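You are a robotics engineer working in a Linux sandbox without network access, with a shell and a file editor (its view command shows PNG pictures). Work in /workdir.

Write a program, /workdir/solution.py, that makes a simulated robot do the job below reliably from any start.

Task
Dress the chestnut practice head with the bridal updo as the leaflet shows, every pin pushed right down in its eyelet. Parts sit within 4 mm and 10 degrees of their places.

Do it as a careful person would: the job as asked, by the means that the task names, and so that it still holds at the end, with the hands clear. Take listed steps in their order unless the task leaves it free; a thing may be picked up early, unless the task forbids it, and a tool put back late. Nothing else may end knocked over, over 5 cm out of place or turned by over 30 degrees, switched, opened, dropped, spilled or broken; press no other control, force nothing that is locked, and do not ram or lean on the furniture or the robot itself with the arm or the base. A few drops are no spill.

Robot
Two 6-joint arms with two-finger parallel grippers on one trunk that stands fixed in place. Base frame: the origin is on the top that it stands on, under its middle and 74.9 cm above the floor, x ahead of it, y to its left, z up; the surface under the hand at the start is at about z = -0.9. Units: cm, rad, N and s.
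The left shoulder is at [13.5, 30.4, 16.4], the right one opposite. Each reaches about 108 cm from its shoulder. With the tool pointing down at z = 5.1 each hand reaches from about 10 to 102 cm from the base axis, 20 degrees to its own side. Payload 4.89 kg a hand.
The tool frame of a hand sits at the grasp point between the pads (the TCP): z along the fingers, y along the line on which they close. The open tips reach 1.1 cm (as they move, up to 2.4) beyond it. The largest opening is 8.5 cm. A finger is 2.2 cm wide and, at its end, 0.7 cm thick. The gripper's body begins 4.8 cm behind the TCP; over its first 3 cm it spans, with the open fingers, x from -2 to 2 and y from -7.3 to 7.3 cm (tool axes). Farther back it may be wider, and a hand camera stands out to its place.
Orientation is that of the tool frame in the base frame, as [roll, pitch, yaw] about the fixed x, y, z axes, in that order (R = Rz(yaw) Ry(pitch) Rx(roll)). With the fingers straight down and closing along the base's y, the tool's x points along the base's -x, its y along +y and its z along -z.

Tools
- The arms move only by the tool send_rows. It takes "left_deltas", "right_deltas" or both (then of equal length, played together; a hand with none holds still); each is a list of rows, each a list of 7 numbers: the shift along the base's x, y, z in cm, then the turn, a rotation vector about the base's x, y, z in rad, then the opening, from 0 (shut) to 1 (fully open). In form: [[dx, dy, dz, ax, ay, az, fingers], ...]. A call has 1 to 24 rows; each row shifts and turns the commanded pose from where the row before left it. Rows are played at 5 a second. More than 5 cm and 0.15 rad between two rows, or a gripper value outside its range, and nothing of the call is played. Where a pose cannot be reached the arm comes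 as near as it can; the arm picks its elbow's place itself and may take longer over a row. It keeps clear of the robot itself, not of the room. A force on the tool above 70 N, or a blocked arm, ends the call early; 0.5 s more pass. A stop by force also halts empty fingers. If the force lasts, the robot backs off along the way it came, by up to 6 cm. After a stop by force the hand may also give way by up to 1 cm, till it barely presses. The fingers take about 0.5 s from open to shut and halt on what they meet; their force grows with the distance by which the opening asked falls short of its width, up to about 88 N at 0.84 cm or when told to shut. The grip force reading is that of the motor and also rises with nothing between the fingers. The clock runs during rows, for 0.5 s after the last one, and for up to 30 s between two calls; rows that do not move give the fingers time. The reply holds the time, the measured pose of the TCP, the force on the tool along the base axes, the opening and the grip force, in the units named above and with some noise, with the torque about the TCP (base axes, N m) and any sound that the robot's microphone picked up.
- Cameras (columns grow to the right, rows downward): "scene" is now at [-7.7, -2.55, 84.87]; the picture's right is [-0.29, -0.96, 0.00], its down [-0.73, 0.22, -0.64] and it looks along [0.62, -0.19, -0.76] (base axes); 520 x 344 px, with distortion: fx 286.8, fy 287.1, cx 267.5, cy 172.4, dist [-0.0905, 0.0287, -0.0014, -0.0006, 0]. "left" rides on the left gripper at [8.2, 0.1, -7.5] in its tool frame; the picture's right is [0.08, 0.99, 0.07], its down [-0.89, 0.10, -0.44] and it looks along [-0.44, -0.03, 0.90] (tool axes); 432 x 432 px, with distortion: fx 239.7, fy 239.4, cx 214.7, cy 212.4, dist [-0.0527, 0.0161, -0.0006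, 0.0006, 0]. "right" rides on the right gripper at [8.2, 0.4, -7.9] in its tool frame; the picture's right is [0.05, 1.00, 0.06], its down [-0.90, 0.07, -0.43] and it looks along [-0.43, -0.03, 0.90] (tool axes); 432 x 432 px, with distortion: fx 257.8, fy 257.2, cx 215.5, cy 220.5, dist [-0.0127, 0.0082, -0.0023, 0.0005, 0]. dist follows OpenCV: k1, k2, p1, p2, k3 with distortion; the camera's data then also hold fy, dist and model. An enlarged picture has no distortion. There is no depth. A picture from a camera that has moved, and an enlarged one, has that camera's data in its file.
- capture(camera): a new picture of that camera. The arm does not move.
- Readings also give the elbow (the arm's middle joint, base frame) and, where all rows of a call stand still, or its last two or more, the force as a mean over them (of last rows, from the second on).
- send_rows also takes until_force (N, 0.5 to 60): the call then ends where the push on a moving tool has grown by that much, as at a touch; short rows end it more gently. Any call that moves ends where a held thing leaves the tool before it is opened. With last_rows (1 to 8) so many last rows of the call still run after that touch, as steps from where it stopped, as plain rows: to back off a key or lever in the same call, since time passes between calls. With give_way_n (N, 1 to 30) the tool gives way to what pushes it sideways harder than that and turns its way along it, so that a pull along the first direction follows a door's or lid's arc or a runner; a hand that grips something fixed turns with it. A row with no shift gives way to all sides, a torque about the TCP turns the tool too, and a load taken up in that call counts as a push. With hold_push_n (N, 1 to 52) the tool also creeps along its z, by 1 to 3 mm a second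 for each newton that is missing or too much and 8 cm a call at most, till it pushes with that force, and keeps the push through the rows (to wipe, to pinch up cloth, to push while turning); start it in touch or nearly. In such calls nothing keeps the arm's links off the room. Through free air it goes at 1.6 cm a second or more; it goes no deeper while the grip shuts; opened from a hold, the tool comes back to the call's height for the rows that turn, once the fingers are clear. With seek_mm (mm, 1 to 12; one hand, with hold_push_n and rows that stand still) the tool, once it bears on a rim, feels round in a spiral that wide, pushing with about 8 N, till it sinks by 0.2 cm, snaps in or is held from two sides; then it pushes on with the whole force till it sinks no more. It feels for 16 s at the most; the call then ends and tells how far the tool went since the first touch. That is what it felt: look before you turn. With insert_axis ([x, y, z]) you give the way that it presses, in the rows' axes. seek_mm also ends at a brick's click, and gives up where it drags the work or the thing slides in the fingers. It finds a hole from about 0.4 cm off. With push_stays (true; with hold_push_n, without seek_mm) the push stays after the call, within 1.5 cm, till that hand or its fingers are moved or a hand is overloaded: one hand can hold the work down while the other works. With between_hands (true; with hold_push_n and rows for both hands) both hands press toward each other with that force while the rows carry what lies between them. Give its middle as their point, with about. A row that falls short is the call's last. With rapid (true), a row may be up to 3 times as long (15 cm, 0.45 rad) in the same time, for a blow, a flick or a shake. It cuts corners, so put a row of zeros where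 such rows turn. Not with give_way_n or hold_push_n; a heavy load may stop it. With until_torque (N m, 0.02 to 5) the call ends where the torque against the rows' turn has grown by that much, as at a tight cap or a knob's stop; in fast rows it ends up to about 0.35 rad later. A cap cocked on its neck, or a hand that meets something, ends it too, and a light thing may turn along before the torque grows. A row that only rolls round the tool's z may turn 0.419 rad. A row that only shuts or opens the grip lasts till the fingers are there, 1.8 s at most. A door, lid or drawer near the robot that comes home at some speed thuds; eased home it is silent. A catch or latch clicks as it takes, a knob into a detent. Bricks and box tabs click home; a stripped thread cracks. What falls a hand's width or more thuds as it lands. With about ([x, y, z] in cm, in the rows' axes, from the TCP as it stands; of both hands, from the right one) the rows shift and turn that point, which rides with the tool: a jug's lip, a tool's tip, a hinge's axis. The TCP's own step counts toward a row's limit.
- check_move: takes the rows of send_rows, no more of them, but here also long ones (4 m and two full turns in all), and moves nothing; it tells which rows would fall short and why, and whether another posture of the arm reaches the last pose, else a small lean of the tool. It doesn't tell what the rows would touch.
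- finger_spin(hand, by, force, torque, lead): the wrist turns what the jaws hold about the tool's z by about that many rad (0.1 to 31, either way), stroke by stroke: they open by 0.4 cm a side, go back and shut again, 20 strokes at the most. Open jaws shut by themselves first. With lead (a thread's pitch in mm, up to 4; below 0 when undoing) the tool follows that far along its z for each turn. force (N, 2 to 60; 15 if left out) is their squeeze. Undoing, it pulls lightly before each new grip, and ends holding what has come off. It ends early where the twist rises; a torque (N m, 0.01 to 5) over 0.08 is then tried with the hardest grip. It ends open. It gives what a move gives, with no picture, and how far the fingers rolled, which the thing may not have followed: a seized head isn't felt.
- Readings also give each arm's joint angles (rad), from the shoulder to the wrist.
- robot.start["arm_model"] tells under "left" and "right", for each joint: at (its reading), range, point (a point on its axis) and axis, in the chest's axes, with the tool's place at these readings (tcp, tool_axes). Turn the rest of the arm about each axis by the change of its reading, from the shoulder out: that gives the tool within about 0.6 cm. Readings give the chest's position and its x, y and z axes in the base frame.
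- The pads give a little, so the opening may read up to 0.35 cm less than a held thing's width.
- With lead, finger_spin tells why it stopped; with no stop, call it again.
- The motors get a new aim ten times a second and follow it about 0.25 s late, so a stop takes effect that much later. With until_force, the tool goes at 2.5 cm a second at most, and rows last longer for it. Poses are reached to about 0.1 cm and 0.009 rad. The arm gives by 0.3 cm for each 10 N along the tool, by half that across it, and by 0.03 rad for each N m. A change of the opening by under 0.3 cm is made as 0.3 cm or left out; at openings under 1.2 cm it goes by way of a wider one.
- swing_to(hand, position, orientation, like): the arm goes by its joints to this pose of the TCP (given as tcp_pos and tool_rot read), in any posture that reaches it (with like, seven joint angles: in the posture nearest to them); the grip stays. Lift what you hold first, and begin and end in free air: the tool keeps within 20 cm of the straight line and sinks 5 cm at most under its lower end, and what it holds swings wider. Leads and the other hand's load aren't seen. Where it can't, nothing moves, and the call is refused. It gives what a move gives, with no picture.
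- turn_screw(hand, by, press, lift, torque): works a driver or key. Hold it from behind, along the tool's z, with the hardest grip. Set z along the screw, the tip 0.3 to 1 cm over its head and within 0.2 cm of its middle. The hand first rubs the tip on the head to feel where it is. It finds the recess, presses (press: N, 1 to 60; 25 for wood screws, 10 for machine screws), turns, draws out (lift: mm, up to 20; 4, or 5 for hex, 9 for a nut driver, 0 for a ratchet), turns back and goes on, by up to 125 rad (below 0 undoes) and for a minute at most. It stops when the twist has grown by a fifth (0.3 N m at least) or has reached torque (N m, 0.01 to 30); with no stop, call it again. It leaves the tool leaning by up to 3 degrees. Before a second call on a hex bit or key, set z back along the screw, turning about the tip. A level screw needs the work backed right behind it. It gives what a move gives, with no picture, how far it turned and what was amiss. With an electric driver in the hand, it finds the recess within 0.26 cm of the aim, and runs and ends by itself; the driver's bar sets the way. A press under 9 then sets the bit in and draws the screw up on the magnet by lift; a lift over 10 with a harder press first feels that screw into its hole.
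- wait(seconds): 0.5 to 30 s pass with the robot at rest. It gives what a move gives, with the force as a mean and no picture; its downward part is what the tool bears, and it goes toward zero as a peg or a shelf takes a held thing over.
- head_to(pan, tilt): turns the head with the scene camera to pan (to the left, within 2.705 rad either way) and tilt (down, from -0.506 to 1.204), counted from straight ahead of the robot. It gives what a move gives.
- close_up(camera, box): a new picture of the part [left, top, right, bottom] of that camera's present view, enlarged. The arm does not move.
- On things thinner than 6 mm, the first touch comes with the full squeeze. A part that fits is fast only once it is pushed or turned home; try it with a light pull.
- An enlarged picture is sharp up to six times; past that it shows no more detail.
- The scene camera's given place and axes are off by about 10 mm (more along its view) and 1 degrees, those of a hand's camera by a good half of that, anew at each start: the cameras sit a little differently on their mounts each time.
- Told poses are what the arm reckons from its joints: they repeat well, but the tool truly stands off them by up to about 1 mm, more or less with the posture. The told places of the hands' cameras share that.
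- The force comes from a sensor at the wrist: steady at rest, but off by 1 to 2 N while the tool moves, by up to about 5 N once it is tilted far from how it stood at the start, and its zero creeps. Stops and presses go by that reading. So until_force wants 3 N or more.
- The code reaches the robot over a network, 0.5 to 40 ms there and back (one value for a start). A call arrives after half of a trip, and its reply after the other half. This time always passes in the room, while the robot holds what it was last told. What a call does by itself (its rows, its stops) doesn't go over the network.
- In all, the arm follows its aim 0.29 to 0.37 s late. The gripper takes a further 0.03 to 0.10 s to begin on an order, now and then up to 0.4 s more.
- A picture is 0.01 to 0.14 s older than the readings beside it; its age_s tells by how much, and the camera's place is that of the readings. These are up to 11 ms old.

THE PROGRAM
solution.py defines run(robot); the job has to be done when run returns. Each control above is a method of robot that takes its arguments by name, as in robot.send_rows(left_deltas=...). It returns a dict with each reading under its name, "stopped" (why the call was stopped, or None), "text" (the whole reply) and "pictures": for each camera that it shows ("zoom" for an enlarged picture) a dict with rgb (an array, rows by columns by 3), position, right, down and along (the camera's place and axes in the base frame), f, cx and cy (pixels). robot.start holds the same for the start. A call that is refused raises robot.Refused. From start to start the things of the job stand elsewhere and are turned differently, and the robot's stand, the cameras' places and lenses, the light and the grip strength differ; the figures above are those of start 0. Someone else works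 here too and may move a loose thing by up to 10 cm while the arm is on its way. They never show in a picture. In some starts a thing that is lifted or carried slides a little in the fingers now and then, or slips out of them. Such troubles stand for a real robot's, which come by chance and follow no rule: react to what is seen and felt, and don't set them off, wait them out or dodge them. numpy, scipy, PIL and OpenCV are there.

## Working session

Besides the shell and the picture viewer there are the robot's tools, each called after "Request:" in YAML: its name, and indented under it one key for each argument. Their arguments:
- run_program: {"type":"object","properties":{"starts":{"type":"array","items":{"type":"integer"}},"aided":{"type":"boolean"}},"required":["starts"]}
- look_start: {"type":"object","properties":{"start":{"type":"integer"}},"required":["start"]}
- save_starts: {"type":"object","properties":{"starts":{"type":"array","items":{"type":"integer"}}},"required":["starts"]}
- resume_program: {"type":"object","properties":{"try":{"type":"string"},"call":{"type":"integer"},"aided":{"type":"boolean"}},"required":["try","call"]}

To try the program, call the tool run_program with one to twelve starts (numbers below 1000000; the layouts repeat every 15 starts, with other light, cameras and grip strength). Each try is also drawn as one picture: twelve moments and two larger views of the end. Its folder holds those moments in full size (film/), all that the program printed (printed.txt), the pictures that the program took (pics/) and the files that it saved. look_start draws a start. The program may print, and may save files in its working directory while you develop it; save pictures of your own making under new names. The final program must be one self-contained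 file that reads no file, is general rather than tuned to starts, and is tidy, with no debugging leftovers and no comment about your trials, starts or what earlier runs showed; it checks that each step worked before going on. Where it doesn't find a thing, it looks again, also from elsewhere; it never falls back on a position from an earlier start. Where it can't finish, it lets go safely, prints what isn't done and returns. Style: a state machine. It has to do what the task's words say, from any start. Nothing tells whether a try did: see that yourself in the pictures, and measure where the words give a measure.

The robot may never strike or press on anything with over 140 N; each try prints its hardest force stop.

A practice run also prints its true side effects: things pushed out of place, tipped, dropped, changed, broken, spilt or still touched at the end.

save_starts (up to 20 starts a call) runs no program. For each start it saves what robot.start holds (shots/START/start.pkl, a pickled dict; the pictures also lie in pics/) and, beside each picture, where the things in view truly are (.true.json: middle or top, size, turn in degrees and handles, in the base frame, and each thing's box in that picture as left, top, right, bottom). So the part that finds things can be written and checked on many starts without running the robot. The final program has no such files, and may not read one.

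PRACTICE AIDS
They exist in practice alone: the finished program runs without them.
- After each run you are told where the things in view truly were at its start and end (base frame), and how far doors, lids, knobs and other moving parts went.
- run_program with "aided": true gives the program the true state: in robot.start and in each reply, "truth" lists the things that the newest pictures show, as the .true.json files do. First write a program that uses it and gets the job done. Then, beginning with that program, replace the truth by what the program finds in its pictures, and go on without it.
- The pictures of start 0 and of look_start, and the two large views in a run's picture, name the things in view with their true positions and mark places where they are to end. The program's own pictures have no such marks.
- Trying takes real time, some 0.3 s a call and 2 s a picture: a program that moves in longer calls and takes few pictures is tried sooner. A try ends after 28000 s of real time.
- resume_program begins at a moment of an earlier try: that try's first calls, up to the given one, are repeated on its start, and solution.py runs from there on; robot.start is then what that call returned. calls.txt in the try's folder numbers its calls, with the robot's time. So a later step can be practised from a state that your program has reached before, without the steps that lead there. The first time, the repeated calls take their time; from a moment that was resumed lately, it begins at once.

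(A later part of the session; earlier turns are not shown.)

```bash
cd /workdir && cat src/c_see.py src/b_cam.py
```

```text
# ---------------------------------------------------------------- colours

def tones(picture, blur=0.8):
    """Redness, blueness (log ratios to green) and log brightness of each pixel."""
    logs = np.log(cv2.GaussianBlur(picture.rgb.astype(np.float32), (0, 0), blur) + 6)
    return np.stack([logs[..., 0] - logs[..., 1], logs[..., 2] - logs[..., 1], logs.mean(-1)], -1)


def commonest_green(values):
    """The tone of the green table top: the commonest one among the greener of the given tones."""
    greener = values[values[:, 0] <= np.percentile(values[:, 0], 5) + 0.12]
    tone = np.median(greener, 0)
    for _ in range(3):
        tone = np.median(values[norm(values[:, :2] - tone[:2]) < 0.07], 0)
    return tone


def ramp(values, zero, one):
    return np.clip((values - zero) / (one - zero), 0, 1)


def middle(values):
    """The median of complex numbers."""
    return np.median(values.real) + 1j * np.median(values.imag)


class Palette:
    """How one camera shows colours: the table top counts as white, and the head's hair as hue 0 and saturation 1."""
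    # Hues (degrees) and saturations at which a material begins, is sure, is still sure, and ends.
    RANGES = {"hair": ((-24, -14, 10, 18), (0.25, 0.7, 3, 4)),
              "wood": ((-14, -5, 32, 42), (0.2, 0.32, 3, 4)),
              "brass": ((4, 13, 50, 65), (0.22, 0.5, 3, 4)),
              "stem": ((45, 60, 115, 135), (0.2, 0.35, 3, 4)),
              "rose": ((-50, -40, -20, -11), (0.25, 0.55, 3, 4)),
              "blossom": ((-85, -65, -20, -10), (0.22, 0.4, 3, 4)),
              "card": ((-150, -125, -20, 5), (0.04, 0.08, 0.3, 0.4))}
    # For a whole pearl and for its lit side: the log brightness, from the picture's median, where it begins and is sure.
    LIGHTS = {"pearl": (-1.0, -0.6), "gleam": (-0.15, 0.4)}

    def __init__(self):
        self.white, self.hair = np.ones(3, np.float32), 1.0

    def chroma(self, rgb):
        """Colours as complex numbers: the angle is the hue and the length the saturation."""
        rgb = rgb / self.white
        return rgb @ (np.exp(2j * np.pi / 3 * np.arange(3)) / self.hair).astype(np.complex64) / (rgb.mean(-1) + 0.05)

    def learn(self, hair, table):
        self.white, self.hair = np.median(table, 0), 1.0
        self.hair = middle(self.chroma(hair))

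    def material(self, rgb, name):
        rgb = cv2.GaussianBlur(rgb.astype(np.float32), (0, 0), 0.8)
        chroma, light = self.chroma(rgb), np.log((rgb / self.white).mean(-1) + 0.05)
        saturation = np.abs(chroma)
        if name in self.LIGHTS:
            likely = ramp(saturation, 0.38, 0.26) * ramp(light - np.median(light), *self.LIGHTS[name])
        else:
            hues, saturations = self.RANGES[name]
            likely = (np.interp(np.degrees(np.angle(chroma)), hues, (0, 1, 1, 0))
                      * np.interp(saturation, saturations, (0, 1, 1, 0)))
        return np.stack([likely, chroma.real, chroma.imag, 0.35 * light], -1).astype(np.float32)


def pixel_grid(picture):
    return np.stack(np.meshgrid(np.arange(picture.size[0]), np.arange(picture.size[1])), -1).astype(float)


def opened(mask, size):
    return cv2.morphologyEx(mask.astype(np.uint8), cv2.MORPH_OPEN, disc(size)).astype(bool)


def closed(mask, size):
    return cv2.morphologyEx(mask.astype(np.uint8), cv2.MORPH_CLOSE, disc(size)).astype(bool)


def disc(size):
    size = int(size) // 2 * 2 + 1
    return cv2.getStructuringElement(cv2.MORPH_ELLIPSE, (size, size))


def largest_patch(mask):
    labels, count = ndimage.label(mask)
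    return labels == 1 + np.argmax(np.bincount(labels.ravel())[1:]) if count else mask


def find_head_roughly(picture):
    """The head's place and the table's direction from a scene picture, or None."""
    tone = tones(picture)
    ground = picture.on_plane(pixel_grid(picture), np.zeros(3))
    ahead = (ground[..., 0] > 30) & (ground[..., 0] < 100) & (np.abs(ground[..., 1]) < 50)
    tone -= commonest_green(tone[ahead])
    top = largest_patch(opened(norm(tone[..., :2]) < 0.1, 3) & (norm(ground) < 150))
    direction = wrap(np.radians(cv2.minAreaRect(ground[top][:, :2].astype(np.float32))[2]), np.pi / 2)

    hair = closed((tone[..., 0] > 0.35) & (tone[..., 2] < -0.2), 5).astype(np.float32)
    black = (tone[..., 2] < -0.8).astype(np.float32)
    x, y = grid(np.arange(50, 110, 0.5), np.arange(-50, 50, 0.5))
    places = np.stack([x, y, np.zeros_like(x)], 1)[:, None]
    cap = np.vstack([heading(np.pi + np.linspace(-1.6, 1.6, 9)) * radius + height * UP
                     for radius, height in ((2, 20.5), (5, 20.0), (7, 18.5), (8, 16.5))])
    foot = heading(np.pi + np.linspace(-1.3, 1.3, 9)) * 5.5 + 0.5 * UP
    scores = sample(hair, picture.project(places + cap)).mean(1) + sample(black, picture.project(places + foot)).mean(1)
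    if scores.max() < 1.3:
        return None
    return places[scores > scores.max() - 0.08, 0].mean(0), direction


# ---------------------------------------------------------------- eyelets

def from_above(picture, centre, width, step):
    """The picture laid flat on the level plane through `centre`: its colours and their places."""
    marks = np.arange(-width / 2, width / 2 + step / 2, step)
    places = centre + np.stack([*np.meshgrid(marks, marks), np.zeros((len(marks),) * 2)], -1)
    blur = max(0.5, 0.4 * step * picture.pixels_per_cm(centre))
    return sample(cv2.GaussianBlur(picture.rgb.astype(np.float32), (0, 0), blur), picture.project(places)), places


def brassiness(rgb):
    """High on brass, low on hair."""
    return np.log(rgb + 6) @ np.array([-1.0, 2.0, -0.3], np.float32)


def eyelet_scores(rgb, step, radius):
    """How much each place of a flat picture looks like the middle of an eyelet."""
    marks = np.arange(-int(1.7 * radius / step), int(1.7 * radius / step) + 1) * step / radius
    x, y = np.meshgrid(marks, marks)
    r, brass = np.hypot(x, y), brassiness(rgb)

    def mean_over(mask):
        return cv2.filter2D(brass, -1, (mask / mask.sum()).astype(np.float32))

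    hole = mean_over(r < 0.4)
    sectors = []
    for angle in np.arange(6) * np.pi / 3:
        sector = np.abs(wrap(np.arctan2(y, x) - angle)) < 0.6
        rim = mean_over(sector & (r > 0.62) & (r < 0.98))
        sectors.append(np.minimum(rim - mean_over(sector & (r > 1.15) & (r < 1.6)), rim - hole))
    return np.sort(sectors, 0)[:4].mean(0)


def eyelet_rim(picture, centre, radius):
    """The middle and radius of the rim near `centre`, on its level plane, or None."""
    spokes = heading(np.arange(48) * np.pi / 24)
    brass = brassiness(cv2.GaussianBlur(picture.rgb.astype(np.float32), (0, 0), 0.6))
    for spread in (0.35, 0.15):
        radii = radius * np.arange(0.5, 1.5, 0.02)
        falls = -ndimage.gaussian_filter1d(sample(brass, picture.project(centre + spokes[:, None] * radii[:, None])),
                                           2.5, axis=1, order=1, mode="nearest")
        found = radii[np.argmax(np.where(np.abs(radii / radius - 1) < spread, falls, -1), 1)]
        fit = optimize.least_squares(lambda c: spokes[:, :2] @ c[:2] + c[2] - found, [0, 0, np.median(found)],
                                     loss="cauchy", f_scale=0.02)
        centre, radius = centre + [*fit.x[:2], 0], fit.x[2]
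    return (centre, radius) if np.mean(np.abs(fit.fun) < 0.035) > 0.55 else None


def find_eyelet(picture, near, width):
    """The eyelet that shows best within a square round `near`: its middle on that level, or None."""
    rgb, places = from_above(picture, near, width, 0.05)
    radii = EYELET_RADIUS * np.array([0.8, 0.9, 1.0, 1.12, 1.25])
    scores = np.array([eyelet_scores(rgb, 0.05, radius) for radius in radii]) * picture.shows(places, 8)
    size, *at = np.unravel_index(scores.argmax(), scores.shape)
    rim = eyelet_rim(picture, places[tuple(at)], radii[size]) if scores.max() > 0.15 else None
    return None if rim is None else rim[0]


class MountFit:
    """Finds a hand camera's mounting error, and one fixed point, from many views of that point."""
    SPREAD = np.array([0.5, 0.5, 0.8, 0.012, 0.012, 0.012, 5.0, 5.0, 5.0])
    NOISE = 0.03

    def __init__(self, point):
        self.guess = np.r_[np.zeros(6), point]
        self.fix, self.point = np.zeros(6), point
        self.covariance = np.diag(self.SPREAD ** 2)
        self.views, self.misses = [], np.zeros(0)

    def _errors(self, values):
        errors = [(values - self.guess) / self.SPREAD]
        for picture, pixel in self.views:
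            picture.correct(values[:6])
            errors.append((picture.project(values[6:]) - pixel) / picture.pixels_per_cm(values[6:]) / self.NOISE)
        return np.concatenate(errors)

    def add(self, picture, pixel):
        self.views.append((picture, pixel))
        fit = optimize.least_squares(self._errors, np.r_[self.fix, self.point], x_scale=self.SPREAD,
                                     loss="soft_l1", f_scale=2.5)
        self.fix, self.point = fit.x[:6], fit.x[6:]
        self.covariance = np.linalg.inv(fit.jac.T @ fit.jac)
        self.misses = norm(self._errors(fit.x)[9:].reshape(-1, 2)) * self.NOISE

    def gain(self, eyes, eye_axes):
        """How much a view from each of these camera poses would tell."""
        local = np.einsum("ni,nij->nj", self.point - eyes, eye_axes)
        ray = unit(local)
        slopes = np.concatenate([np.broadcast_to(-np.eye(3), eye_axes.shape), np.cross(np.eye(3), local[:, None]),
                                 eye_axes.transpose(0, 2, 1)], -1)
        slopes = (np.eye(3) - ray[:, :, None] * ray[:, None]) @ slopes / self.NOISE
        return np.linalg.slogdet(np.eye(3) + slopes @ self.covariance @ slopes.transpose(0, 2, 1))[1]


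# ---------------------------------------------------------------- pictures

class Picture:
    """One picture with its camera. `fix` is the mount's error: a shift and a turn in the camera's axes."""

    def __init__(self, data, fix, palette=None):
        self.palette, self.maps = palette, {}
        self.rgb = np.ascontiguousarray(data["rgb"], dtype=np.uint8)
        self.told_place = np.array(data["position"], float)
        told = np.stack([data["right"], data["down"], data["along"]], 1)
        self.told_axes = Rotation.from_matrix(told).as_matrix()
        self.focal = np.array([data["f"], data.get("fy", data["f"])], float)
        self.middle = np.array([data["cx"], data["cy"]], float)
        self.size = np.array(self.rgb.shape[1::-1])
        self.masked = np.pad(np.zeros(self.size[::-1] - 2, np.uint8), 1, constant_values=1)
        if data.get("dist") is not None:
            self.rgb = self._undistorted(np.array(data["dist"], float))
        self.correct(fix)

    def _undistorted(self, distortion):
        matrix = np.array([[self.focal[0], 0, self.middle[0]], [0, self.focal[1], self.middle[1]], [0, 0, 1]])
        maps = cv2.initUndistortRectifyMap(matrix, distortion, None, matrix, tuple(self.size.tolist()), cv2.CV_32FC1)
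        return cv2.remap(self.rgb, *maps, cv2.INTER_LINEAR, borderMode=cv2.BORDER_REPLICATE)

    def correct(self, fix):
        self.place = self.told_place + self.told_axes @ fix[:3]
        self.axes = self.told_axes @ Rotation.from_rotvec(fix[3:]).as_matrix()

    def material(self, name):
        """For each pixel, how likely it shows this material, followed by its three colour values; NaN if masked."""
        if name not in self.maps:
            self.maps = dict(list(self.maps.items())[-2:])
            self.maps[name] = self.palette.material(self.rgb, name)
            self.maps[name][self.masked > 0] = np.nan
        return self.maps[name]

    def mask(self, points):
        """Leaves out the part of the picture that the hull of these points covers."""
        points = points[self.depth(points) > 2]
        if len(points) > 2:
            cv2.fillConvexPoly(self.masked, cv2.convexHull(self.project(points).astype(np.int32)), 1)
            self.maps = {}

    def depth(self, points):
        return (points - self.place) @ self.axes[:, 2]

    def project(self, points):
        local = (points - self.place) @ self.axes
        return self.middle + self.focal * local[..., :2] / np.maximum(local[..., 2:], 0.1)

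    def pixels_per_cm(self, point):
        return self.focal[0] / self.depth(point)

    def ray(self, pixels):
        flat = (np.asarray(pixels, float) - self.middle) / self.focal
        return unit(np.concatenate([flat, np.ones_like(flat[..., :1])], -1) @ self.axes.T)

    def on_plane(self, pixels, point, normal=UP):
        rays = self.ray(pixels)
        return self.place + rays * (((point - self.place) @ normal) / (rays @ normal))[..., None]

    def shows(self, points, border=0):
        pixels = self.project(points)
        return np.all((pixels >= border) & (pixels <= self.size - 1 - border), -1) & (self.depth(points) > 1)


def sample(image, pixels):
    """Bilinear values of a float image at pixels (any shape by 2)."""
    flat = pixels.reshape(-1, 2).astype(np.float32)
    padded = np.concatenate([flat, np.zeros((-len(flat) % 256, 2), np.float32)]).reshape(-1, 256, 2)
    values = cv2.remap(image, padded, None, cv2.INTER_LINEAR, borderMode=cv2.BORDER_REPLICATE)
    return values.reshape((-1,) + image.shape[2:])[:len(flat)].reshape(pixels.shape[:-1] + image.shape[2:])
```

```bash
cd /workdir && cat src/g_bench.py src/g_plan.py
```

```text
# ---------------------------------------------------------------- what is known of the work

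STEPS = ("bun", "ring") + ("pearl",) * 4 + ("blossom",) * 4 + ("curl",) * 5 + ("rose",)
HEAD_HEIGHT = 23.05


class Bench:
    """The table, the head, and the things on them. `top` is the top of the head's stub."""

    def __init__(self, foot, direction):
        self.direction = direction
        self.fittings, self.loose, self.worn, self.trouble_spots = [], [], [], []
        table = turn(UP, direction)
        self.unseen = [Box(foot + table @ [-33, -34, 14], table, [26, 56, 30]), Cylinder(foot, foot + 26 * UP, 10, 3),
                       Box([75, 0, 8], np.eye(3), [84, 160, 17])]
        self.set_head(foot + 22 * UP, 1.0)

    def set_head(self, top, scale):
        """The head and all the parts share one scale."""
        self.top, self.scale, self.kit = top, scale, kit(scale)
        self.head, self.floor = Thing(self.kit["head"], top), top[2] - HEAD_HEIGHT * scale

    def things(self, without=None):
        return [thing for thing in [self.head] + self.fittings + self.loose + self.worn if thing is not without]

    def obstacles(self, without=None, give=0.0):
        """The table and then all the rest; all but the table, the leaflet and the updo may be brushed by `give`."""
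        found = [Box([60, 0, self.floor - 10], np.eye(3), [300, 300, 20])] + self.unseen
        for thing in self.things(without):
            yields = give and thing.name != "leaflet" and thing not in self.worn
            found += [Yielding(obstacle, give) if yields else obstacle for obstacle in thing.obstacles()]
        return found

    def at(self, offsets):
        """Places from the middle of the head's foot: away from the robot, to the left and up."""
        return np.r_[self.top[:2], self.floor] + np.asarray(offsets, float) @ turn(UP, self.direction).T

    def area(self, step, ahead=(-36, 16), left=(-58, 58)):
        return self.at(np.stack(grid(np.arange(*ahead, step), np.arange(*left, step), 0), 1))

    def room(self, points, without=None, enough=4.0):
        """How far the points are from the things on the table."""
        return clearance(points[:, None], np.zeros(1), self.obstacles(without)[1:], enough)

    def troubles(self, thing):
        """How often something has gone wrong with a part that lay where this one lies."""
        return sum(norm(spot - thing.centre) < 2 for spot in self.trouble_spots)

    def on_table(self, hoop):
        return Thing(hoop.shape, np.r_[hoop.centre[:2], self.floor - hoop.shape.bottom], hoop.axes)

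    # -- taking stock

    def wanted(self):
        """The steps that are still to do."""
        names = [thing.name for thing in self.worn]
        return [name for k, name in enumerate(STEPS) if STEPS[:k].count(name) >= names.count(name)]

    def next_parts(self):
        return [thing for thing in self.loose if thing.name == self.wanted()[0]]

    def missing(self):
        names = [thing.name for thing in self.loose]
        return [name for name in dict.fromkeys(self.wanted()) if names.count(name) < self.wanted().count(name)]

    def take_stock(self, pictures):
        """Finds everything on the table anew, but for the leaflet, which stays where it was first seen."""
        leaflet = self.fittings[0] if self.fittings else find_leaflet(pictures, self.area(2, (-44, -20), (-46, -16)), self.direction)
        if leaflet is None:
            raise Mislaid("the leaflet was not found")
        mask_above(pictures, [leaflet], self.floor + 2.5)
        self.unseen, self.fittings, self.loose = [], [leaflet], []
        places = self.area(1.0)
        for name in {"bun", "ring"} & set(self.wanted()):
            hoop = find_hoop(self.kit[name], pictures, places[self.room(places + UP) > 2])
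            self.loose += [self.on_table(hoop)] if hoop else []
        self.fittings += find_holders(pictures, places[self.room(places + UP) > 1.2], self.scale)
        for name in ("rose", "blossom", "curl", "pearl"):
            if name in self.wanted():
                self._find_pins(self.kit[name], pictures, self.wanted().count(name))

    def _find_pins(self, shape, pictures, count):
        places = self.area(0.55, (-48, 17))
        points = [places + UP]
        for holder in self.fittings[1:]:
            near = places[holder.obstacles()[0].distance(places) < 2]
            points += [near + z * UP for z in np.arange(1.7, 4.4 * self.scale - shape.collar, 0.7)]
        points = np.vstack(points)
        obstacles = self.obstacles()[1:]
        heads = find_pin_heads(shape, pictures, points[self.room(points, enough=1.0) > 0.3], obstacles)
        if shape.name == "rose":
            stems = 2 * self.scale * all_ways(150)
            heads.sort(key=lambda head: -head[1] - 2 * fused(pictures, "stem", head[0] + stems).max())
        found = []
        for near, likeness in heads:
            if sum(merit > 1.2 for merit, _ in found) < count and all(norm((near - pin.centre)[:2]) > 1.4 for _, pin in found):
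                views = sorted(showing(pictures, near, obstacles), key=lambda picture: picture.depth(near))[:5]
                pin = fit_pin(shape, near, views, self.floor)
                head, shaft = pin.share(views, shape.bulk), pin.share(views, shape.pieces[:1])
                only_a_blossom = shape.name == "rose" and head < 0.62
                found.append((likeness + head + 0.6 * shaft - 0.45 * only_a_blossom, pin))
        pins = [pin for merit, pin in sorted(found, key=lambda item: -item[0]) if merit > 0.75]
        self.loose += [pin for k, pin in enumerate(pins) if all(norm(pin.centre - p.centre) > 1.3 for p in pins[:k])][:count]

    def locate(self, part, pictures):
        """The loose part as close pictures of it show it; a pin may have rolled a little."""
        if isinstance(part.shape, Hoop):
            return self.on_table(fit_hoop(part.shape, part.centre, pictures))
        points = part.centre + np.stack(grid(*[np.arange(-3.2, 3.3, 0.4)] * 2, np.arange(-1.6, 1.3, 0.4)), 1)
        points = points[(points[:, 2] > self.floor + 0.4) & (self.room(points, part, 1.0) > 0.3)]
        heads = find_pin_heads(part.shape, pictures, points, self.obstacles(part)[1:]) or [(part.centre, 0)]
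        near, _ = max(heads, key=lambda head: head[1] - 0.08 * norm(head[0] - part.centre))
        return fit_pin(part.shape, near, pictures, self.floor)

    # -- where the parts belong

    def hoop_seat(self, name):
        below = {"bun": 0.7, "ring": 2.2}[name] * self.scale
        return Thing(self.kit[name], self.top - below * UP, turn(UP, self.direction + np.pi / 2))

    def bearer(self, name):
        """The worn thing whose eyelets take such a pin."""
        return self.head if name == "rose" else self.worn[0 if name == "curl" else 1]

    def vacant(self, eyelets):
        return np.array([all(norm((eyelet - pin.centre)[:2]) > 1.5 for pin in self.worn[2:]) for eyelet in eyelets])

    def seats(self):
        """The free places of the next part, as things in their final poses, and how far it sinks into them."""
        shape = self.kit[self.wanted()[0]]
        if isinstance(shape, Hoop):
            return [self.hoop_seat(shape.name)], {"bun": 2.4, "ring": 4.25}[shape.name] * self.scale
        eyelets = self.bearer(shape.name).landmarks()
        if shape.name in ("pearl", "blossom"):
            square = np.abs(wrap(bearing(eyelets - self.top) - self.direction, np.pi / 2)) < np.pi / 8
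            eyelets = eyelets[square == (shape.name == "pearl")]
        return [Thing(shape, eyelet - shape.collar * UP) for eyelet in eyelets[self.vacant(eyelets)]], shape.collar - shape.bottom

    def correction(self, seat):
        """The level shift that brings a pin's eyelet, and the bun or ring with it, to its proper place, if that pays."""
        hoop = self.bearer(seat.name)
        if self.vacant(hoop.landmarks()).sum() < 2:
            return np.zeros(3)
        shift = min((self.hoop_seat(hoop.name).landmarks() - seat.centre) * [1, 1, 0], key=norm)
        return min(norm(shift), 0.6) * unit(shift) * (norm(shift) > 0.22)

    def move_worn(self, hoop, seen):
        """Takes note of where a worn hoop truly is; its pins go with it."""
        for pin in self.worn[2:]:
            if self.bearer(pin.name) is hoop:
                pin.centre = seen.centre + (pin.centre - hoop.centre) @ hoop.axes @ seen.axes.T
        hoop.centre, hoop.axes = seen.centre, seen.axes


# ---------------------------------------------------------------- planning how to take and leave a thing

class Hold:
    """A way to hold a thing: the tool's pose in the thing's frame, and the width between the pads.

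    `plays` are the amounts by which the fingers may be opened beyond that width, the roomiest first.
    """

    def __init__(self, place, axes, width, plays, cost=0.0):
        self.place, self.axes, self.width, self.plays, self.cost = place, axes, width, plays, cost

    @classmethod
    def by_tips(cls, tips, axes, width, plays, cost):
        return cls(tips - tip_reach(width) * axes[:, 2], axes, width, plays, cost)

    def carried(self, shape, arm):
        """Where the thing is while this arm holds it so."""
        axes = arm.axes @ self.axes.T
        return Thing(shape, arm.place - axes @ self.place, axes)

    def as_seen(self, thing, arm):
        """This hold, corrected by where the held thing was seen."""
        axes = thing.axes if isinstance(thing.shape, Hoop) else swung(arm.axes @ self.axes.T, thing.axis)
        return Hold((arm.place - thing.centre) @ axes, axes.T @ arm.axes, max(self.width, arm.opening), self.plays)

    def load(self, shape):
        """Balls (tool frame) that cover the held thing."""
        return np.c_[(shape.balls[:, :3] - self.place) @ self.axes, shape.balls[:, 3]]


def slanted(degrees):
    """The tool's axes, turned from straight down about the line on which the fingers close."""
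    return turn([0, 1, 0], np.radians(degrees)) @ TOOL_DOWN


def head_holds(pin):
    """Holds by the two sides of a pin's head, at any slant, and with the head nearer to the pads' edges if need be."""
    holds = []
    for slant, aside, (depth, shy, cost) in itertools.product(
            range(-170, 181, 10), (0, -0.6, 0.6), ((0.7, 0, 0), (0.35, 0, 0.5), (0.3, 0.55, 2.0))):
        tips = slanted(slant) @ [aside, 0, depth] + shy * pin.top * np.sign(90 - abs(slant)) * UP
        holds.append(Hold.by_tips(tips, slanted(slant), 2 * pin.radius, (1.2, 0.6),
                                  cost + abs(aside) + min(abs(slant) / 50, 1.8) ** 2))
    return holds


def cramped_hold(arm, pin, obstacles, by_shaft):
    """A hold of a pin that is hard to get at, by its head or by the end of its shaft, bred for the room it leaves."""
    shape, frame = pin.shape, frame_along(pin.axis)
    if by_shaft:
        height, width, most_skew, most_aside, plays = shape.bottom + 0.6, 0.27 * shape.scale, 0.2, 0.7, (1.6, 1.0)
    else:
        height, width, most_skew, most_aside, plays = 0, 2 * shape.radius, 0.5 if pin.name == "curl" else 0.3, 0.8, (1.3, 0.9)

    def tools(genes):
        axes = Rotation.from_euler("ZXY", genes[:, :3] * [3.5, most_skew, 3.5]).as_matrix() @ TOOL_DOWN
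        return (height * UP + most_aside * genes[:, 3:4] * axes[..., 0]
                + (0.6 + 0.3 * genes[:, 4:] - tip_reach(width)) * axes[..., 2]), axes

    def merit(genes):
        places, axes = tools(genes)
        # Shutting on the shaft, the pads must not nip the head: that would shoot the pin away.
        pads = (places[:, 2:] + axes[:, 2] @ finger_corners(width, 1, 0)[:16].T).max(1)
        nips = by_shaft & (pads > shape.collar - 0.25)
        places, axes = pin.centre + places @ frame.T, frame @ axes
        gaps = [arm.rate(places + 3 * way, axes, obstacles, width + plays[-1])[1] for way in (0, *ways_out(axes))]
        return np.where(nips, -np.inf, np.minimum(gaps[0], 0.6) + np.minimum(np.maximum(*gaps[1:]), 0.25)
                        + 0.04 * (genes[:, 4] - genes[:, 1] ** 2 - genes[:, 3] ** 2))

    genes = arm.random.uniform(-1, 1, (6000, 5))
    for spread in np.geomspace(0.04, 0.004, 6):
        best = genes[np.argsort(-merit(genes))[:20]]
        brood = np.repeat(best, 20, 0) + spread * arm.random.normal(size=(400, 5)) * [1, 8, 1, 12, 12]
        genes = np.vstack([best, np.clip(brood, -1, 1)])
    (place,), (axes,) = tools(best[:1])
    return Hold(place, axes, width, plays, 4 * by_shaft if np.isfinite(merit(best[:1])) else np.inf)


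def face_holds(pin):
    """Holds by the top and the underside of a pin's head, just clear of the shaft, for a head with no room at its sides."""
    tool, middle = np.roll(np.eye(3), 1, 0), (pin.top + pin.collar) / 2
    return [Hold.by_tips(np.array([-0.28, aside, middle]), tool @ turn(UP, flip), pin.top - pin.collar, (1.2, 0.7), 1 + abs(aside))
            for aside in np.linspace(-0.9, 0.9, 7) for flip in (0, np.pi)]


def corner_holds(bun):
    """Holds by the bun's wall with only a corner of one finger in the hole; a whole finger would wedge there."""
    holds = []
    for slant, flip in itertools.product((45, -45, 37, -37), (0, np.pi)):
        corner = np.array([0, 2.8 * bun.scale, bun.top - 1.2])
        holds.append(Hold.by_tips(corner + slanted(slant) @ [np.sign(slant) * FINGER_HALF_WIDTH, 0, 0],
                                  slanted(slant) @ turn(UP, flip), 3.35 * bun.scale, (1.0,), (45 - abs(slant)) / 4))
    return holds


def wall_holds(ring):
    """Holds by the ring's wall, leaning so that the outer finger all but meets the table and the inner one stays high."""
    width, play, holds = 2.55 * ring.scale, 0.8, []
    for slant, flip in itertools.product((0, -10, 10), (0, np.pi)):
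        tool = turn([1, 0, 0], -0.47) @ slanted(slant) @ turn(UP, flip)
        height = ring.bottom + 0.13 - min((finger_corners(width + play, side, 0) @ tool[2]).min() for side in (-1, 1))
        place = (np.array([0, 5.85 * ring.scale, 0]) - tip_reach(width) * tool[:, 2]) * [1, 1, 0] + height * UP
        holds.append(Hold(place, tool, width, (play,), abs(slant) / 3))
    return holds


def holds_for(shape):
    return {"bun": corner_holds, "ring": wall_holds}.get(shape.name, head_holds)(shape)


def pressing_holds(pin):
    """Ways to set the shut fingertips on a pin's head."""
    return [Hold.by_tips(pin.top * UP + slanted(slant) @ [np.sign(slant), 0, 0], slanted(slant), 0, (0,), abs(slant) / 25)
            for slant in (0, -20, 20, -32, 32, -45, 45)]


class Poses:
    """Poses that a thing may be left in or taken from, each with a cost and the height that it is lowered from."""

    def __init__(self, centres, frames, costs, heights):
        self.frames = frames
        self.centres = np.broadcast_to(centres, (len(frames), 3))
        self.costs, self.heights = np.broadcast_to(costs, len(frames)), np.broadcast_to(heights, len(frames))

    @classmethod
    def of(cls, thing, count, height=5.0):
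        """A round thing as it lies, turned about its axis in so many ways."""
        return cls(thing.centre, frame_along(thing.axis) @ turn(UP, np.arange(count) * 2 * np.pi / count), 0, height)

    @classmethod
    def into(cls, seats, depth, hover, axes=np.eye(3), spin_cost=0.0):
        """In or partly in one of the seats: far enough for the part to find the rest of the way when let go."""
        shape = seats[0].shape
        if isinstance(shape, Hoop):
            spins = bearing(seats[0].axes[:, 0]) - bearing(axes[:, 0]) + np.arange(0, 6.28, shape.pitch)
            shorts = np.arange(0.15, 0.65 * depth, 0.2)
        else:
            spins, shorts = np.arange(20) * np.pi / 10, np.linspace(0.1, depth - 0.95, 4)
        seat, spin, short = grid(np.arange(len(seats)), wrap(spins), shorts)
        frames = turn(UP, spin) @ axes
        centres = np.array([seat.centre for seat in seats])[seat] + short[:, None] * UP + shape.bottom * (UP - frames[:, :, 2])
        return cls(centres, frames, 3 * (short / depth) + spin_cost * np.abs(spin), depth - short + hover)

    def tools(self, holds):
        """The tool's places and axes for every hold (first index) and pose."""
        places, axes = np.array([hold.place for hold in holds]), np.array([hold.axes for hold in holds])
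        return self.centres + np.einsum("pij,hj->hpi", self.frames, places), self.frames @ axes[:, None]


class Stance:
    """Where the tool takes or leaves a thing, and its straight ways from there with and without the thing."""

    def __init__(self, hold, place, axes, opening, centre, cost, empty_way, loaded_way):
        self.hold, self.place, self.axes, self.opening, self.centre = hold, place, axes, opening, centre
        self.cost, self.empty_way, self.loaded_way = cost, empty_way, loaded_way


def awkwardness(arm, places, axes, obstacles, opening):
    """A cost for each tool pose that grows near obstacles and the joints' ends; infinite where it won't do."""
    costs = np.full(places.shape[:-1], np.inf)
    downward = axes[..., 2, 2] < -0.15
    postures, gaps = arm.rate(places[downward], axes[downward], obstacles, opening)
    slack = np.minimum((postures - Linkage.LOW) * [1, 1, 0.55, 1, 1, 1], Linkage.HIGH - postures)
    costs[downward] = np.where(gaps > 0.1, 3 * np.sum(ramp(slack, 0.35, 0) ** 2, -1) + 2 * ramp(gaps, 0.5, 0.1) ** 2
                               + 0.1 * arm.effort(postures), np.inf)
    return costs


def hold_costs(arm, holds, poses, obstacles, plays):
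    """The cost of each play, hold and pose."""
    places, axes = poses.tools(holds)
    return np.array([awkwardness(arm, places, axes, obstacles, holds[0].width + play) + 1.5 * tighter + poses.costs
                     for tighter, play in enumerate(plays)])


def ways_out(axes):
    """The ways on which open fingers may leave a thing: as nearly up as can be, and back along themselves."""
    return unit(UP - axes[..., 2:, 1] * axes[..., 1]), -axes[..., 2]


def free_way(arm, place, axes, ways, obstacles, opening, load=None):
    """The first of the straight ways from a tool pose on which neither arm nor load comes too near anything."""
    for way in ways:
        places = place + np.array([0, 0.1, 0.25, 0.45, 0.7, 1.0])[:, None] * way
        postures, gaps = arm.rate(places[1:], np.tile(axes, (5, 1, 1)), obstacles, opening)
        if gaps.min() < 0.08 or np.ptp(postures, axis=0).max() > 1:
            continue
        if load is not None:
            gaps = clearance(places[:, None] + load[:, :3] @ axes.T, load[:, 3], obstacles[1:])
            if gaps.min() < min(gaps[0], 0.2) - 0.15:
                continue
        return way
    return None


def best_stance(arm, hold, shape, poses, obstacles, taking=False):
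    """The cheapest stance for this hold among the poses, or None."""
    plays = hold.plays if taking else hold.plays[-1:]
    costs = hold_costs(arm, [hold], poses, obstacles, plays)[:, 0]
    (places,), (tools,) = poses.tools([hold])
    for play, pose in zip(*np.unravel_index(np.argsort(costs, axis=None)[:min(12, np.isfinite(costs).sum())], costs.shape)):
        place, axes, opening, height = places[pose], tools[pose], hold.width + plays[play], poses.heights[pose]
        rise, back = ways_out(axes)
        empty_way = free_way(arm, place, axes, max(height, 3) * np.array([rise, back]), obstacles, opening)
        if empty_way is None:
            continue
        stuck_in = isinstance(shape, Pin) and poses.frames[pose][2, 2] > 0.97
        lifts = [UP, unit(UP + back), back] if taking and not stuck_in else [UP]
        loaded_way = free_way(arm, place, axes, height * np.array(lifts), obstacles, hold.width,
                              hold.load(shape) if len(lifts) > 1 else None)
        if loaded_way is not None:
            return Stance(hold, place, axes, opening, poses.centres[pose], costs[play, pose], empty_way, loaded_way)
    return None


class Move:
    """How one arm takes a thing and where it leaves it."""

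    def __init__(self, arm, take, put):
        self.arm, self.take, self.put = arm, take, put
        self.cost = take.hold.cost + take.cost + put.cost


def plan_move(arms, thing, holds, starts, goals, obstacles):
    """The cheapest move of a thing from one of the starts to one of each arm's goals, or None."""
    options = []
    for arm in arms:
        costs = hold_costs(arm, holds, starts, obstacles, holds[0].plays).min((0, 2))
        options += [(cost + hold.cost, arm, hold) for cost, hold in zip(costs, holds) if np.isfinite(cost + hold.cost)]
    best, ends = None, {}
    for cost, arm, hold in sorted(options, key=lambda option: option[0]):
        if best and cost > best.cost - 0.6:
            break
        if arm not in ends:
            ends[arm] = goals(arm)
        put = best_stance(arm, hold, thing.shape, ends[arm], obstacles)
        if put and (not best or cost + put.cost < best.cost):
            take = best_stance(arm, hold, thing.shape, starts, obstacles, taking=True)
            if take and (not best or Move(arm, take, put).cost < best.cost):
                best = Move(arm, take, put)
    return best


def plan_rescue(arms, pin, goals, bench):
    """A move for a pin that none of the usual holds can take, or None."""
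    for give in (0, 0.35):
        obstacles = bench.obstacles(pin, give)
        moves = [plan_move([arm], pin, [cramped_hold(arm, pin, obstacles, by_shaft)], Poses.of(pin, 1, 3.0), goals, obstacles)
                 for arm in arms for by_shaft in (False, True) * 2]
        moves.append(plan_move(arms, pin, face_holds(pin.shape), Poses.of(pin, 72, 3.0), goals, obstacles))
        if any(moves):
            return min(filter(None, moves), key=lambda move: move.cost + arms[0].random.uniform(0, 6 * bench.troubles(pin)))
    return None


def resting_poses(arm, thing, bench):
    """Poses on free parts of the table from which this arm can take the thing well."""
    shape, spots = thing.shape, bench.area(3, (-27, 1), (-39, 40))
    room = np.minimum(bench.room(spots + UP, thing, 10), bench.room(spots + 11 * UP, thing, 10)) - shape.radius
    spots, room = spots[room > 2.0], room[room > 2.0]
    spot, yaw = grid(np.arange(len(spots)), np.arange(12) * np.pi / 6)
    if isinstance(shape, Hoop):
        lying, holds = turn(UP, yaw), holds_for(shape)[:2]
        attitudes, extras, drops = np.eye(3)[None], np.zeros(1), (0.15,)
    else:
        lying = turn(UP, yaw) @ turn([0, 1, 0], np.pi / 2)
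        holds = [Hold.by_tips(np.zeros(3), slanted(-45) @ turn(UP, flip), 2 * shape.radius, (1.2,), 0) for flip in (0, np.pi)]
        as_it_is = angle_between(thing.axis, UP) - np.pi / 2
        attitudes = np.vstack([turn([0, 1, 0], [0, -0.25, 0.17, as_it_is]) @ turn(UP, flip) for flip in (0, np.pi)])
        extras, drops = np.tile([0, 0.5, 1, 7 * abs(as_it_is)], 2), (0.15, 0.45, 0.75)
    handy = Poses(spots[spot] + 1.5 * UP, lying, 0, 0)
    costs = (hold_costs(arm, holds, handy, bench.obstacles(thing), (1.2,)).min((0, 1))
             + (0.03 * norm(spots - thing.centre) + 4 * ramp(room, 7, 2))[spot])
    ranks = np.minimum(costs, 8).reshape(-1, 12).mean(1)
    chosen = []
    for index in np.argsort(ranks):
        if len(chosen) < 4 and all(norm(spots[index] - spots[k]) > 8 for k in chosen):
            chosen.append(index)
    pose, attitude, drop = grid(np.flatnonzero(np.isin(spot, chosen) & np.isfinite(costs)), np.arange(len(attitudes)), drops)
    frames = lying[pose] @ attitudes[attitude]
    centres = spots[spot[pose]] + (shape.lowest(frames[:, :, 2]) + drop)[:, None] * UP
    return Poses(centres, frames, costs[pose] + 2 * drop + extras[attitude], 4.0)
```

```bash
cd /workdir && cat src/dbg.py src/dbg2.py src/x.py ed.py; cat ts.py | head -40; grep -n "def refit" -A22 src/e_find.py; grep -n "def share" -A16 src/d_shape.py
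```

```text
import pickle, time, os
class Spy:
    """debug wrapper: logs every call and reply"""
    def __init__(s, robot):
        s._r = robot; s.start = robot.start; s.Refused = robot.Refused; s.log = []; s.tag = ''; s.truth = robot.start.get('truth'); s.n=0; s.last=robot.start
        s._add('start', {}, robot.start)
    def _add(s, name, kw, rep):
        rec = dict(rep)
        rec['pictures'] = {c: dict(p, rgb=cv2.imencode('.jpg', np.ascontiguousarray(p['rgb'][:, :, ::-1]), [cv2.IMWRITE_JPEG_QUALITY, 97, cv2.IMWRITE_JPEG_SAMPLING_FACTOR, cv2.IMWRITE_JPEG_SAMPLING_FACTOR_444])[1].tobytes()) for c, p in rep.get('pictures', {}).items()}
        with open('log%02d.pkl' % (s.n//100), 'ab') as f: pickle.dump((s.n, s.tag, name, kw, rec, time.time()), f)
        s.n+=1
    def __getattr__(s, name):
        fn = getattr(s._r, name)
        def call(**kw):
            rep = fn(**kw)
            s._add(name, kw, rep); s.last = rep
            if rep.get('truth'): s.truth = rep['truth']
            return rep
        return call

import sys, types, io, copyreg, traceback
cv2.setNumThreads(1)
_m = types.ModuleType('sol'); _m.__dict__.update(globals()); sys.modules['sol'] = _m
for _c in list(globals().values()):
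    if isinstance(_c, type) and _c.__module__ == Job.__module__ and _c.__name__ in _m.__dict__ and _c.__module__ != 'x':
        try: _c.__module__ = 'sol' if _c is not Job else _c.__module__
        except TypeError: pass
Job.__module__ = 'sol'
_si = Section.__init__
def _sinit(s, c): s._c = c; _si(s, c)
Section.__init__ = _sinit; Section.__getstate__ = lambda s: {'c': s._c}; Section.__setstate__ = lambda s, d: _sinit(s, d['c'])
def _pget(s):
    d = dict(s.__dict__, maps={}); d['rgb'] = cv2.imencode('.jpg', s.rgb, [cv2.IMWRITE_JPEG_QUALITY, 97, cv2.IMWRITE_JPEG_SAMPLING_FACTOR, cv2.IMWRITE_JPEG_SAMPLING_FACTOR_444])[1]; d['masked'] = cv2.imencode('.png', s.masked)[1]; return d
def _pset(s, d): s.__dict__.update(d, rgb=cv2.imdecode(d['rgb'], 1), masked=cv2.imdecode(d['masked'], 0))
Picture.__getstate__ = _pget; Picture.__setstate__ = _pset
class _P(pickle.Pickler):
    def persistent_id(s, o): return 'robot' if isinstance(o, Spy) else None
def load_state(fn, robot):
    u = pickle.Unpickler(open(fn, 'rb')); u.persistent_load = lambda k: robot; return u.load()
Job.MOST_SETBACKS = 14
RESUME = None; STOP_AT = None
def hook(job, name): pass
if hasattr(Job, 'see_worn'):
    _sw = Job.see_worn
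    def _see_worn(job, h, is_new=False):
        r = _sw(job, h, is_new); q = job.bench.hoop_seat(h.name); v = job.bench.vacant(h.landmarks())
        print(f'HOOP {h.name} {r} off {h.centre-q.centre} turn {np.degrees(turn_between(q.axes,h.axes))} worst {norm(h.landmarks()-q.landmarks()).max():.2f} vacant {v.sum()} share {h.share(job.views, list(itertools.compress(h.shape.pieces[1:], v))):.2f}'); return r
    Job.see_worn = _see_worn; Job.shaken = set(); Job.retries = 0
def run(robot):
    np.set_printoptions(precision=2, suppress=True, linewidth=200)
    spy = Spy(robot); k = 0; sys.stdout = open('trace.txt', 'a')
    if RESUME: job, name, _ = load_state(RESUME, spy); state = getattr(job, name)
    else: job = Job(spy); state = job.find_head
    while state:
        name = state.__name__; spy.tag = '%d %s' % (k, name)
        job.hair = {a: h[::max(1, len(h) // 800)] for a, h in job.hair.items()}
        with open('states%02d.pkl' % (k // 40), 'ab') as f:
            b = io.BytesIO(); _P(b).dump((job, name, spy.n)); pickle.dump((k, name, spy.n, b.getvalue()), f)
        t0 = time.process_time(); n0 = spy.n
        state = hook(job, name) or job.step(state)
        p = job.part; s = ''
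        if name == 'survey': s = f'scale {job.bench.scale:.3f} top {job.bench.top} dir {np.degrees(job.bench.direction):.1f} fittings {len(job.bench.fittings)}'
        if name in ('inspect', 'lay_down') and p: s = f'{p.name} {p.centre} {p.axis}'
        if name == 'plan' and job.move: s = f'{job.arm.hand} direct={job.direct} cost {job.move.cost:.1f} slant {np.degrees(angle_between(job.move.take.hold.axes[:,2],-UP)):.0f}'
        if name == 'pick': s = f'w {job.arm.opening} of {job.move.take.hold.width:.2f} gf {job.arm.squeeze}'
        if name == 'align' and job.hold and job.put and state == job.lower:
            h = job.hold.carried(p.shape, job.arm); s = f'off {h.centre-job.seat.centre} axis {h.axis} short {(job.put.centre-job.seat.centre)[2]:.2f} shares {np.array([h.share([v], h.shape.pieces[:1] if isinstance(h.shape,Pin) else h.shape.pieces[1:]) for v in job.views])}'
        if name == 'press': s = f'proud {job.proud:.2f}'
        print(f'[{k}] {name} n={n0} t={spy.last.get("time_s")} cpu={time.process_time()-t0:.1f} {s}', flush=True); k += 1
        if STOP_AT and len(job.bench.worn) >= STOP_AT and name != 'finish': state = job.finish
def states(run):
    out = {}
    import glob
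    for fn in sorted(glob.glob(run + '/states*.pkl')):
        with open(fn, 'rb') as f:
            while True:
                try: k, name, n, b = pickle.load(f)
                except EOFError: break
                out[k] = (name, n, b)
    return out
def load_state(spec, robot):
    u = pickle.Unpickler(io.BytesIO(spec if isinstance(spec, bytes) else states(spec[0])[spec[1]][2])); u.persistent_load = lambda k: robot; return u.load()
def resume(run, k, robot):
    np.set_printoptions(precision=2, suppress=True, linewidth=200)
    job, name, _ = load_state(('/workdir/runs/' + run.replace('_', '_start'), k), Spy(robot))
    if 'left_tcp_pos' in robot.start:
        for a in job.arms: a._read(robot.start)
    return job
def true_thing(job, name):
    t = [t for t in job.robot.truth or [] if name in t['name']]
    return [(np.round(x['middle'], 2), x.get('turn_deg', x.get('turn'))) for x in t]
def drive(job, state, until):
    k = 0; spy = job.robot
    while state and not until(job, state.__name__):
        name = state.__name__; state = job.step(state); p = job.part
        print(name, spy.n, (p.centre, p.axis) if name in ('inspect', 'lay_down') else (job.arm.opening, job.arm.squeeze, job.move.take.hold.width) if name == 'pick' else '')
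def run(robot):
    t = robot.start['time_s']
    if t > 1100:
        job = resume('036_29', 92, robot); job.shaken = set(job.bench.worn[:1])
        drive(job, job.inspect, lambda j, s: len(j.bench.worn) >= 14 and s == 'inspect'); job.finish()
    elif t > 700:
        job = resume('036_30', 60, robot)
        drive(job, job.inspect, lambda j, s: s == 'press'); job.finish()
    else:
        job = resume('036_32', 26, robot); arm = job.arm; rim = job.at_rim(); put = job.put
        arm.slide(rim + 0.7 * UP, put.axes); arm.slide(rim + 0.3 * UP, put.axes); arm.settle(); print(arm.place - rim, arm.force, job.robot.last['left_torque'])
        for i in range(7):
            arm._play([arm._row((0, 0, -0.15))]); arm.settle(); print(arm.place - rim, arm.force, job.robot.last['left_torque'], arm.opening, 'leant' in job.robot.last['text'])
            if norm(arm.force) > 9: break
        w = arm.partner; pics = []
        for i in range(3):
            q, _ = w.best_view((arm.place + [2, 0, -2.5])[None], job.bench.obstacles()[1:], (0.1, 0.3, 0.8), (24, 32), pics); w.travel(q); pics.append(w.close_up(job.bench.top + UP, 18))
        arm.close_up(job.bench.top + UP, 18)
def sub(fn,*pairs):
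    s=open('/workdir/src/'+fn).read()
    for a,b in zip(pairs[::2],pairs[1::2]):
        assert s.count(a)==1,(fn,s.count(a),a)
        s=s.replace(a,b)
    open('/workdir/src/'+fn,'w').write(s)
def cut(fn,start,end,new):
    """replace from start up to (not including) end"""
    s=open('/workdir/src/'+fn).read()
    assert s.count(start)==1,(fn,s.count(start),start)
    i=s.index(start); j=s.index(end,i+1) if end else len(s)
    open('/workdir/src/'+fn,'w').write(s[:i]+new+s[j:])
import sys,glob,re
for d in sorted(glob.glob(f'/workdir/runs/{sys.argv[1]}_start*'),key=lambda d:int(d.split('start')[1])):
    if len(sys.argv)>2 and d.split('start')[1] not in sys.argv[2:]: continue
    L=open(d+'/trace.txt').read().split('\n'); out=[]; prouds=[]; part=''; lows=0; lays=0; cpu=0
    for i,l in enumerate(L):
        m=re.match(r'\[(\d+)\] (\w+) n=(\d+) t=(\S+) cpu=(\S+) ?(.*)',l)
        if m:
            k,name,n,t,c,rest=m.groups(); cpu=max(cpu,float(c))
            if name=='inspect': part=re.sub(' +',' ',rest); lows=0
            if name=='press' and rest: prouds.append(float(rest.split()[1]))
            if name in('review',): out.append(f'  [{k}] '+re.sub(' +',' ',rest))
            if name=='lay_down': lays+=1
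            if name=='lower':
                lows+=1
                if lows>1: out.append(f'  [{k}] n={n} lower again {part.split()[0]}')
            if L[i-1].startswith('Setback'): out.append(f'  [{k}] n={n} '+L[i-1][11:].replace('the commanded pose is now the measured one','')[:110]+' | '+part)
        elif l.startswith(('Not done','HOOP')): out.append('  '+re.sub(' +',' ',l))
    print(d.split('/')[-1],f'presses {len(prouds)} proud {min(prouds,default=0)}..{max(prouds,default=0)} laydowns {lays} maxcpu {cpu}'); print('\n'.join(out))
110:def refit(thing, pieces, pictures, shifts, turns):
111-    """The thing, moved a little so that these pieces of it fit the pictures."""
112-    def score(centres, frames, spread):
113-        return outline_scores(pieces, centres, frames, pictures, spread) - 0.2 * norm(centres - thing.centre) ** 2
114-
115-    return Thing(thing.shape, *climb(score, thing.centre, thing.axes, shifts, turns, np.geomspace(0.4, 0.06, 12), 120)[1:])
116-
117-
118-def swing_pin(shape, centre, score, ways):
119-    """The best pose of a pin whose head is near the centre and whose axis is near one of the ways."""
120-    frames = frames_along(ways)
121-    scores = score(np.tile(centre, (len(frames), 1)), frames, 0.3)
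122-    fits = []
123-    for _ in range(4):
124-        start = frames[scores.argmax()]
125-        scores[angle_between(ways, start[:, 2]) < 0.3 * np.ptp(ways, axis=0).min()] = -np.inf
126-        fits.append(climb(score, centre, start, 0.15, 0.12, (0.3, 0.25, 0.2, 0.2, 0.15), 80))
127-    _, *pose = max(fits, key=lambda fit: fit[0])
128-    return Thing(shape, *climb(score, *pose, 0.1, 0.06, np.geomspace(0.2, 0.05, 9))[1:])
129-
130-
131-def fit_pin(shape, near, pictures, floor):
132-    """The loose pin that fits the pictures best with its head near the given place.
217:    def share(self, pictures, pieces, spread=0.2):
218-        """The share of these pieces' outlines that the pictures bear out."""
219-        lengths = [edge_match(piece, self.centre[None], self.axes[None], picture, spread)
220-                   for picture, piece in itertools.product(pictures, pieces)]
221-        return float(sum(borne_out[0] for borne_out, _ in lengths) / (sum(in_view[0] for _, in_view in lengths) + 0.1))
```

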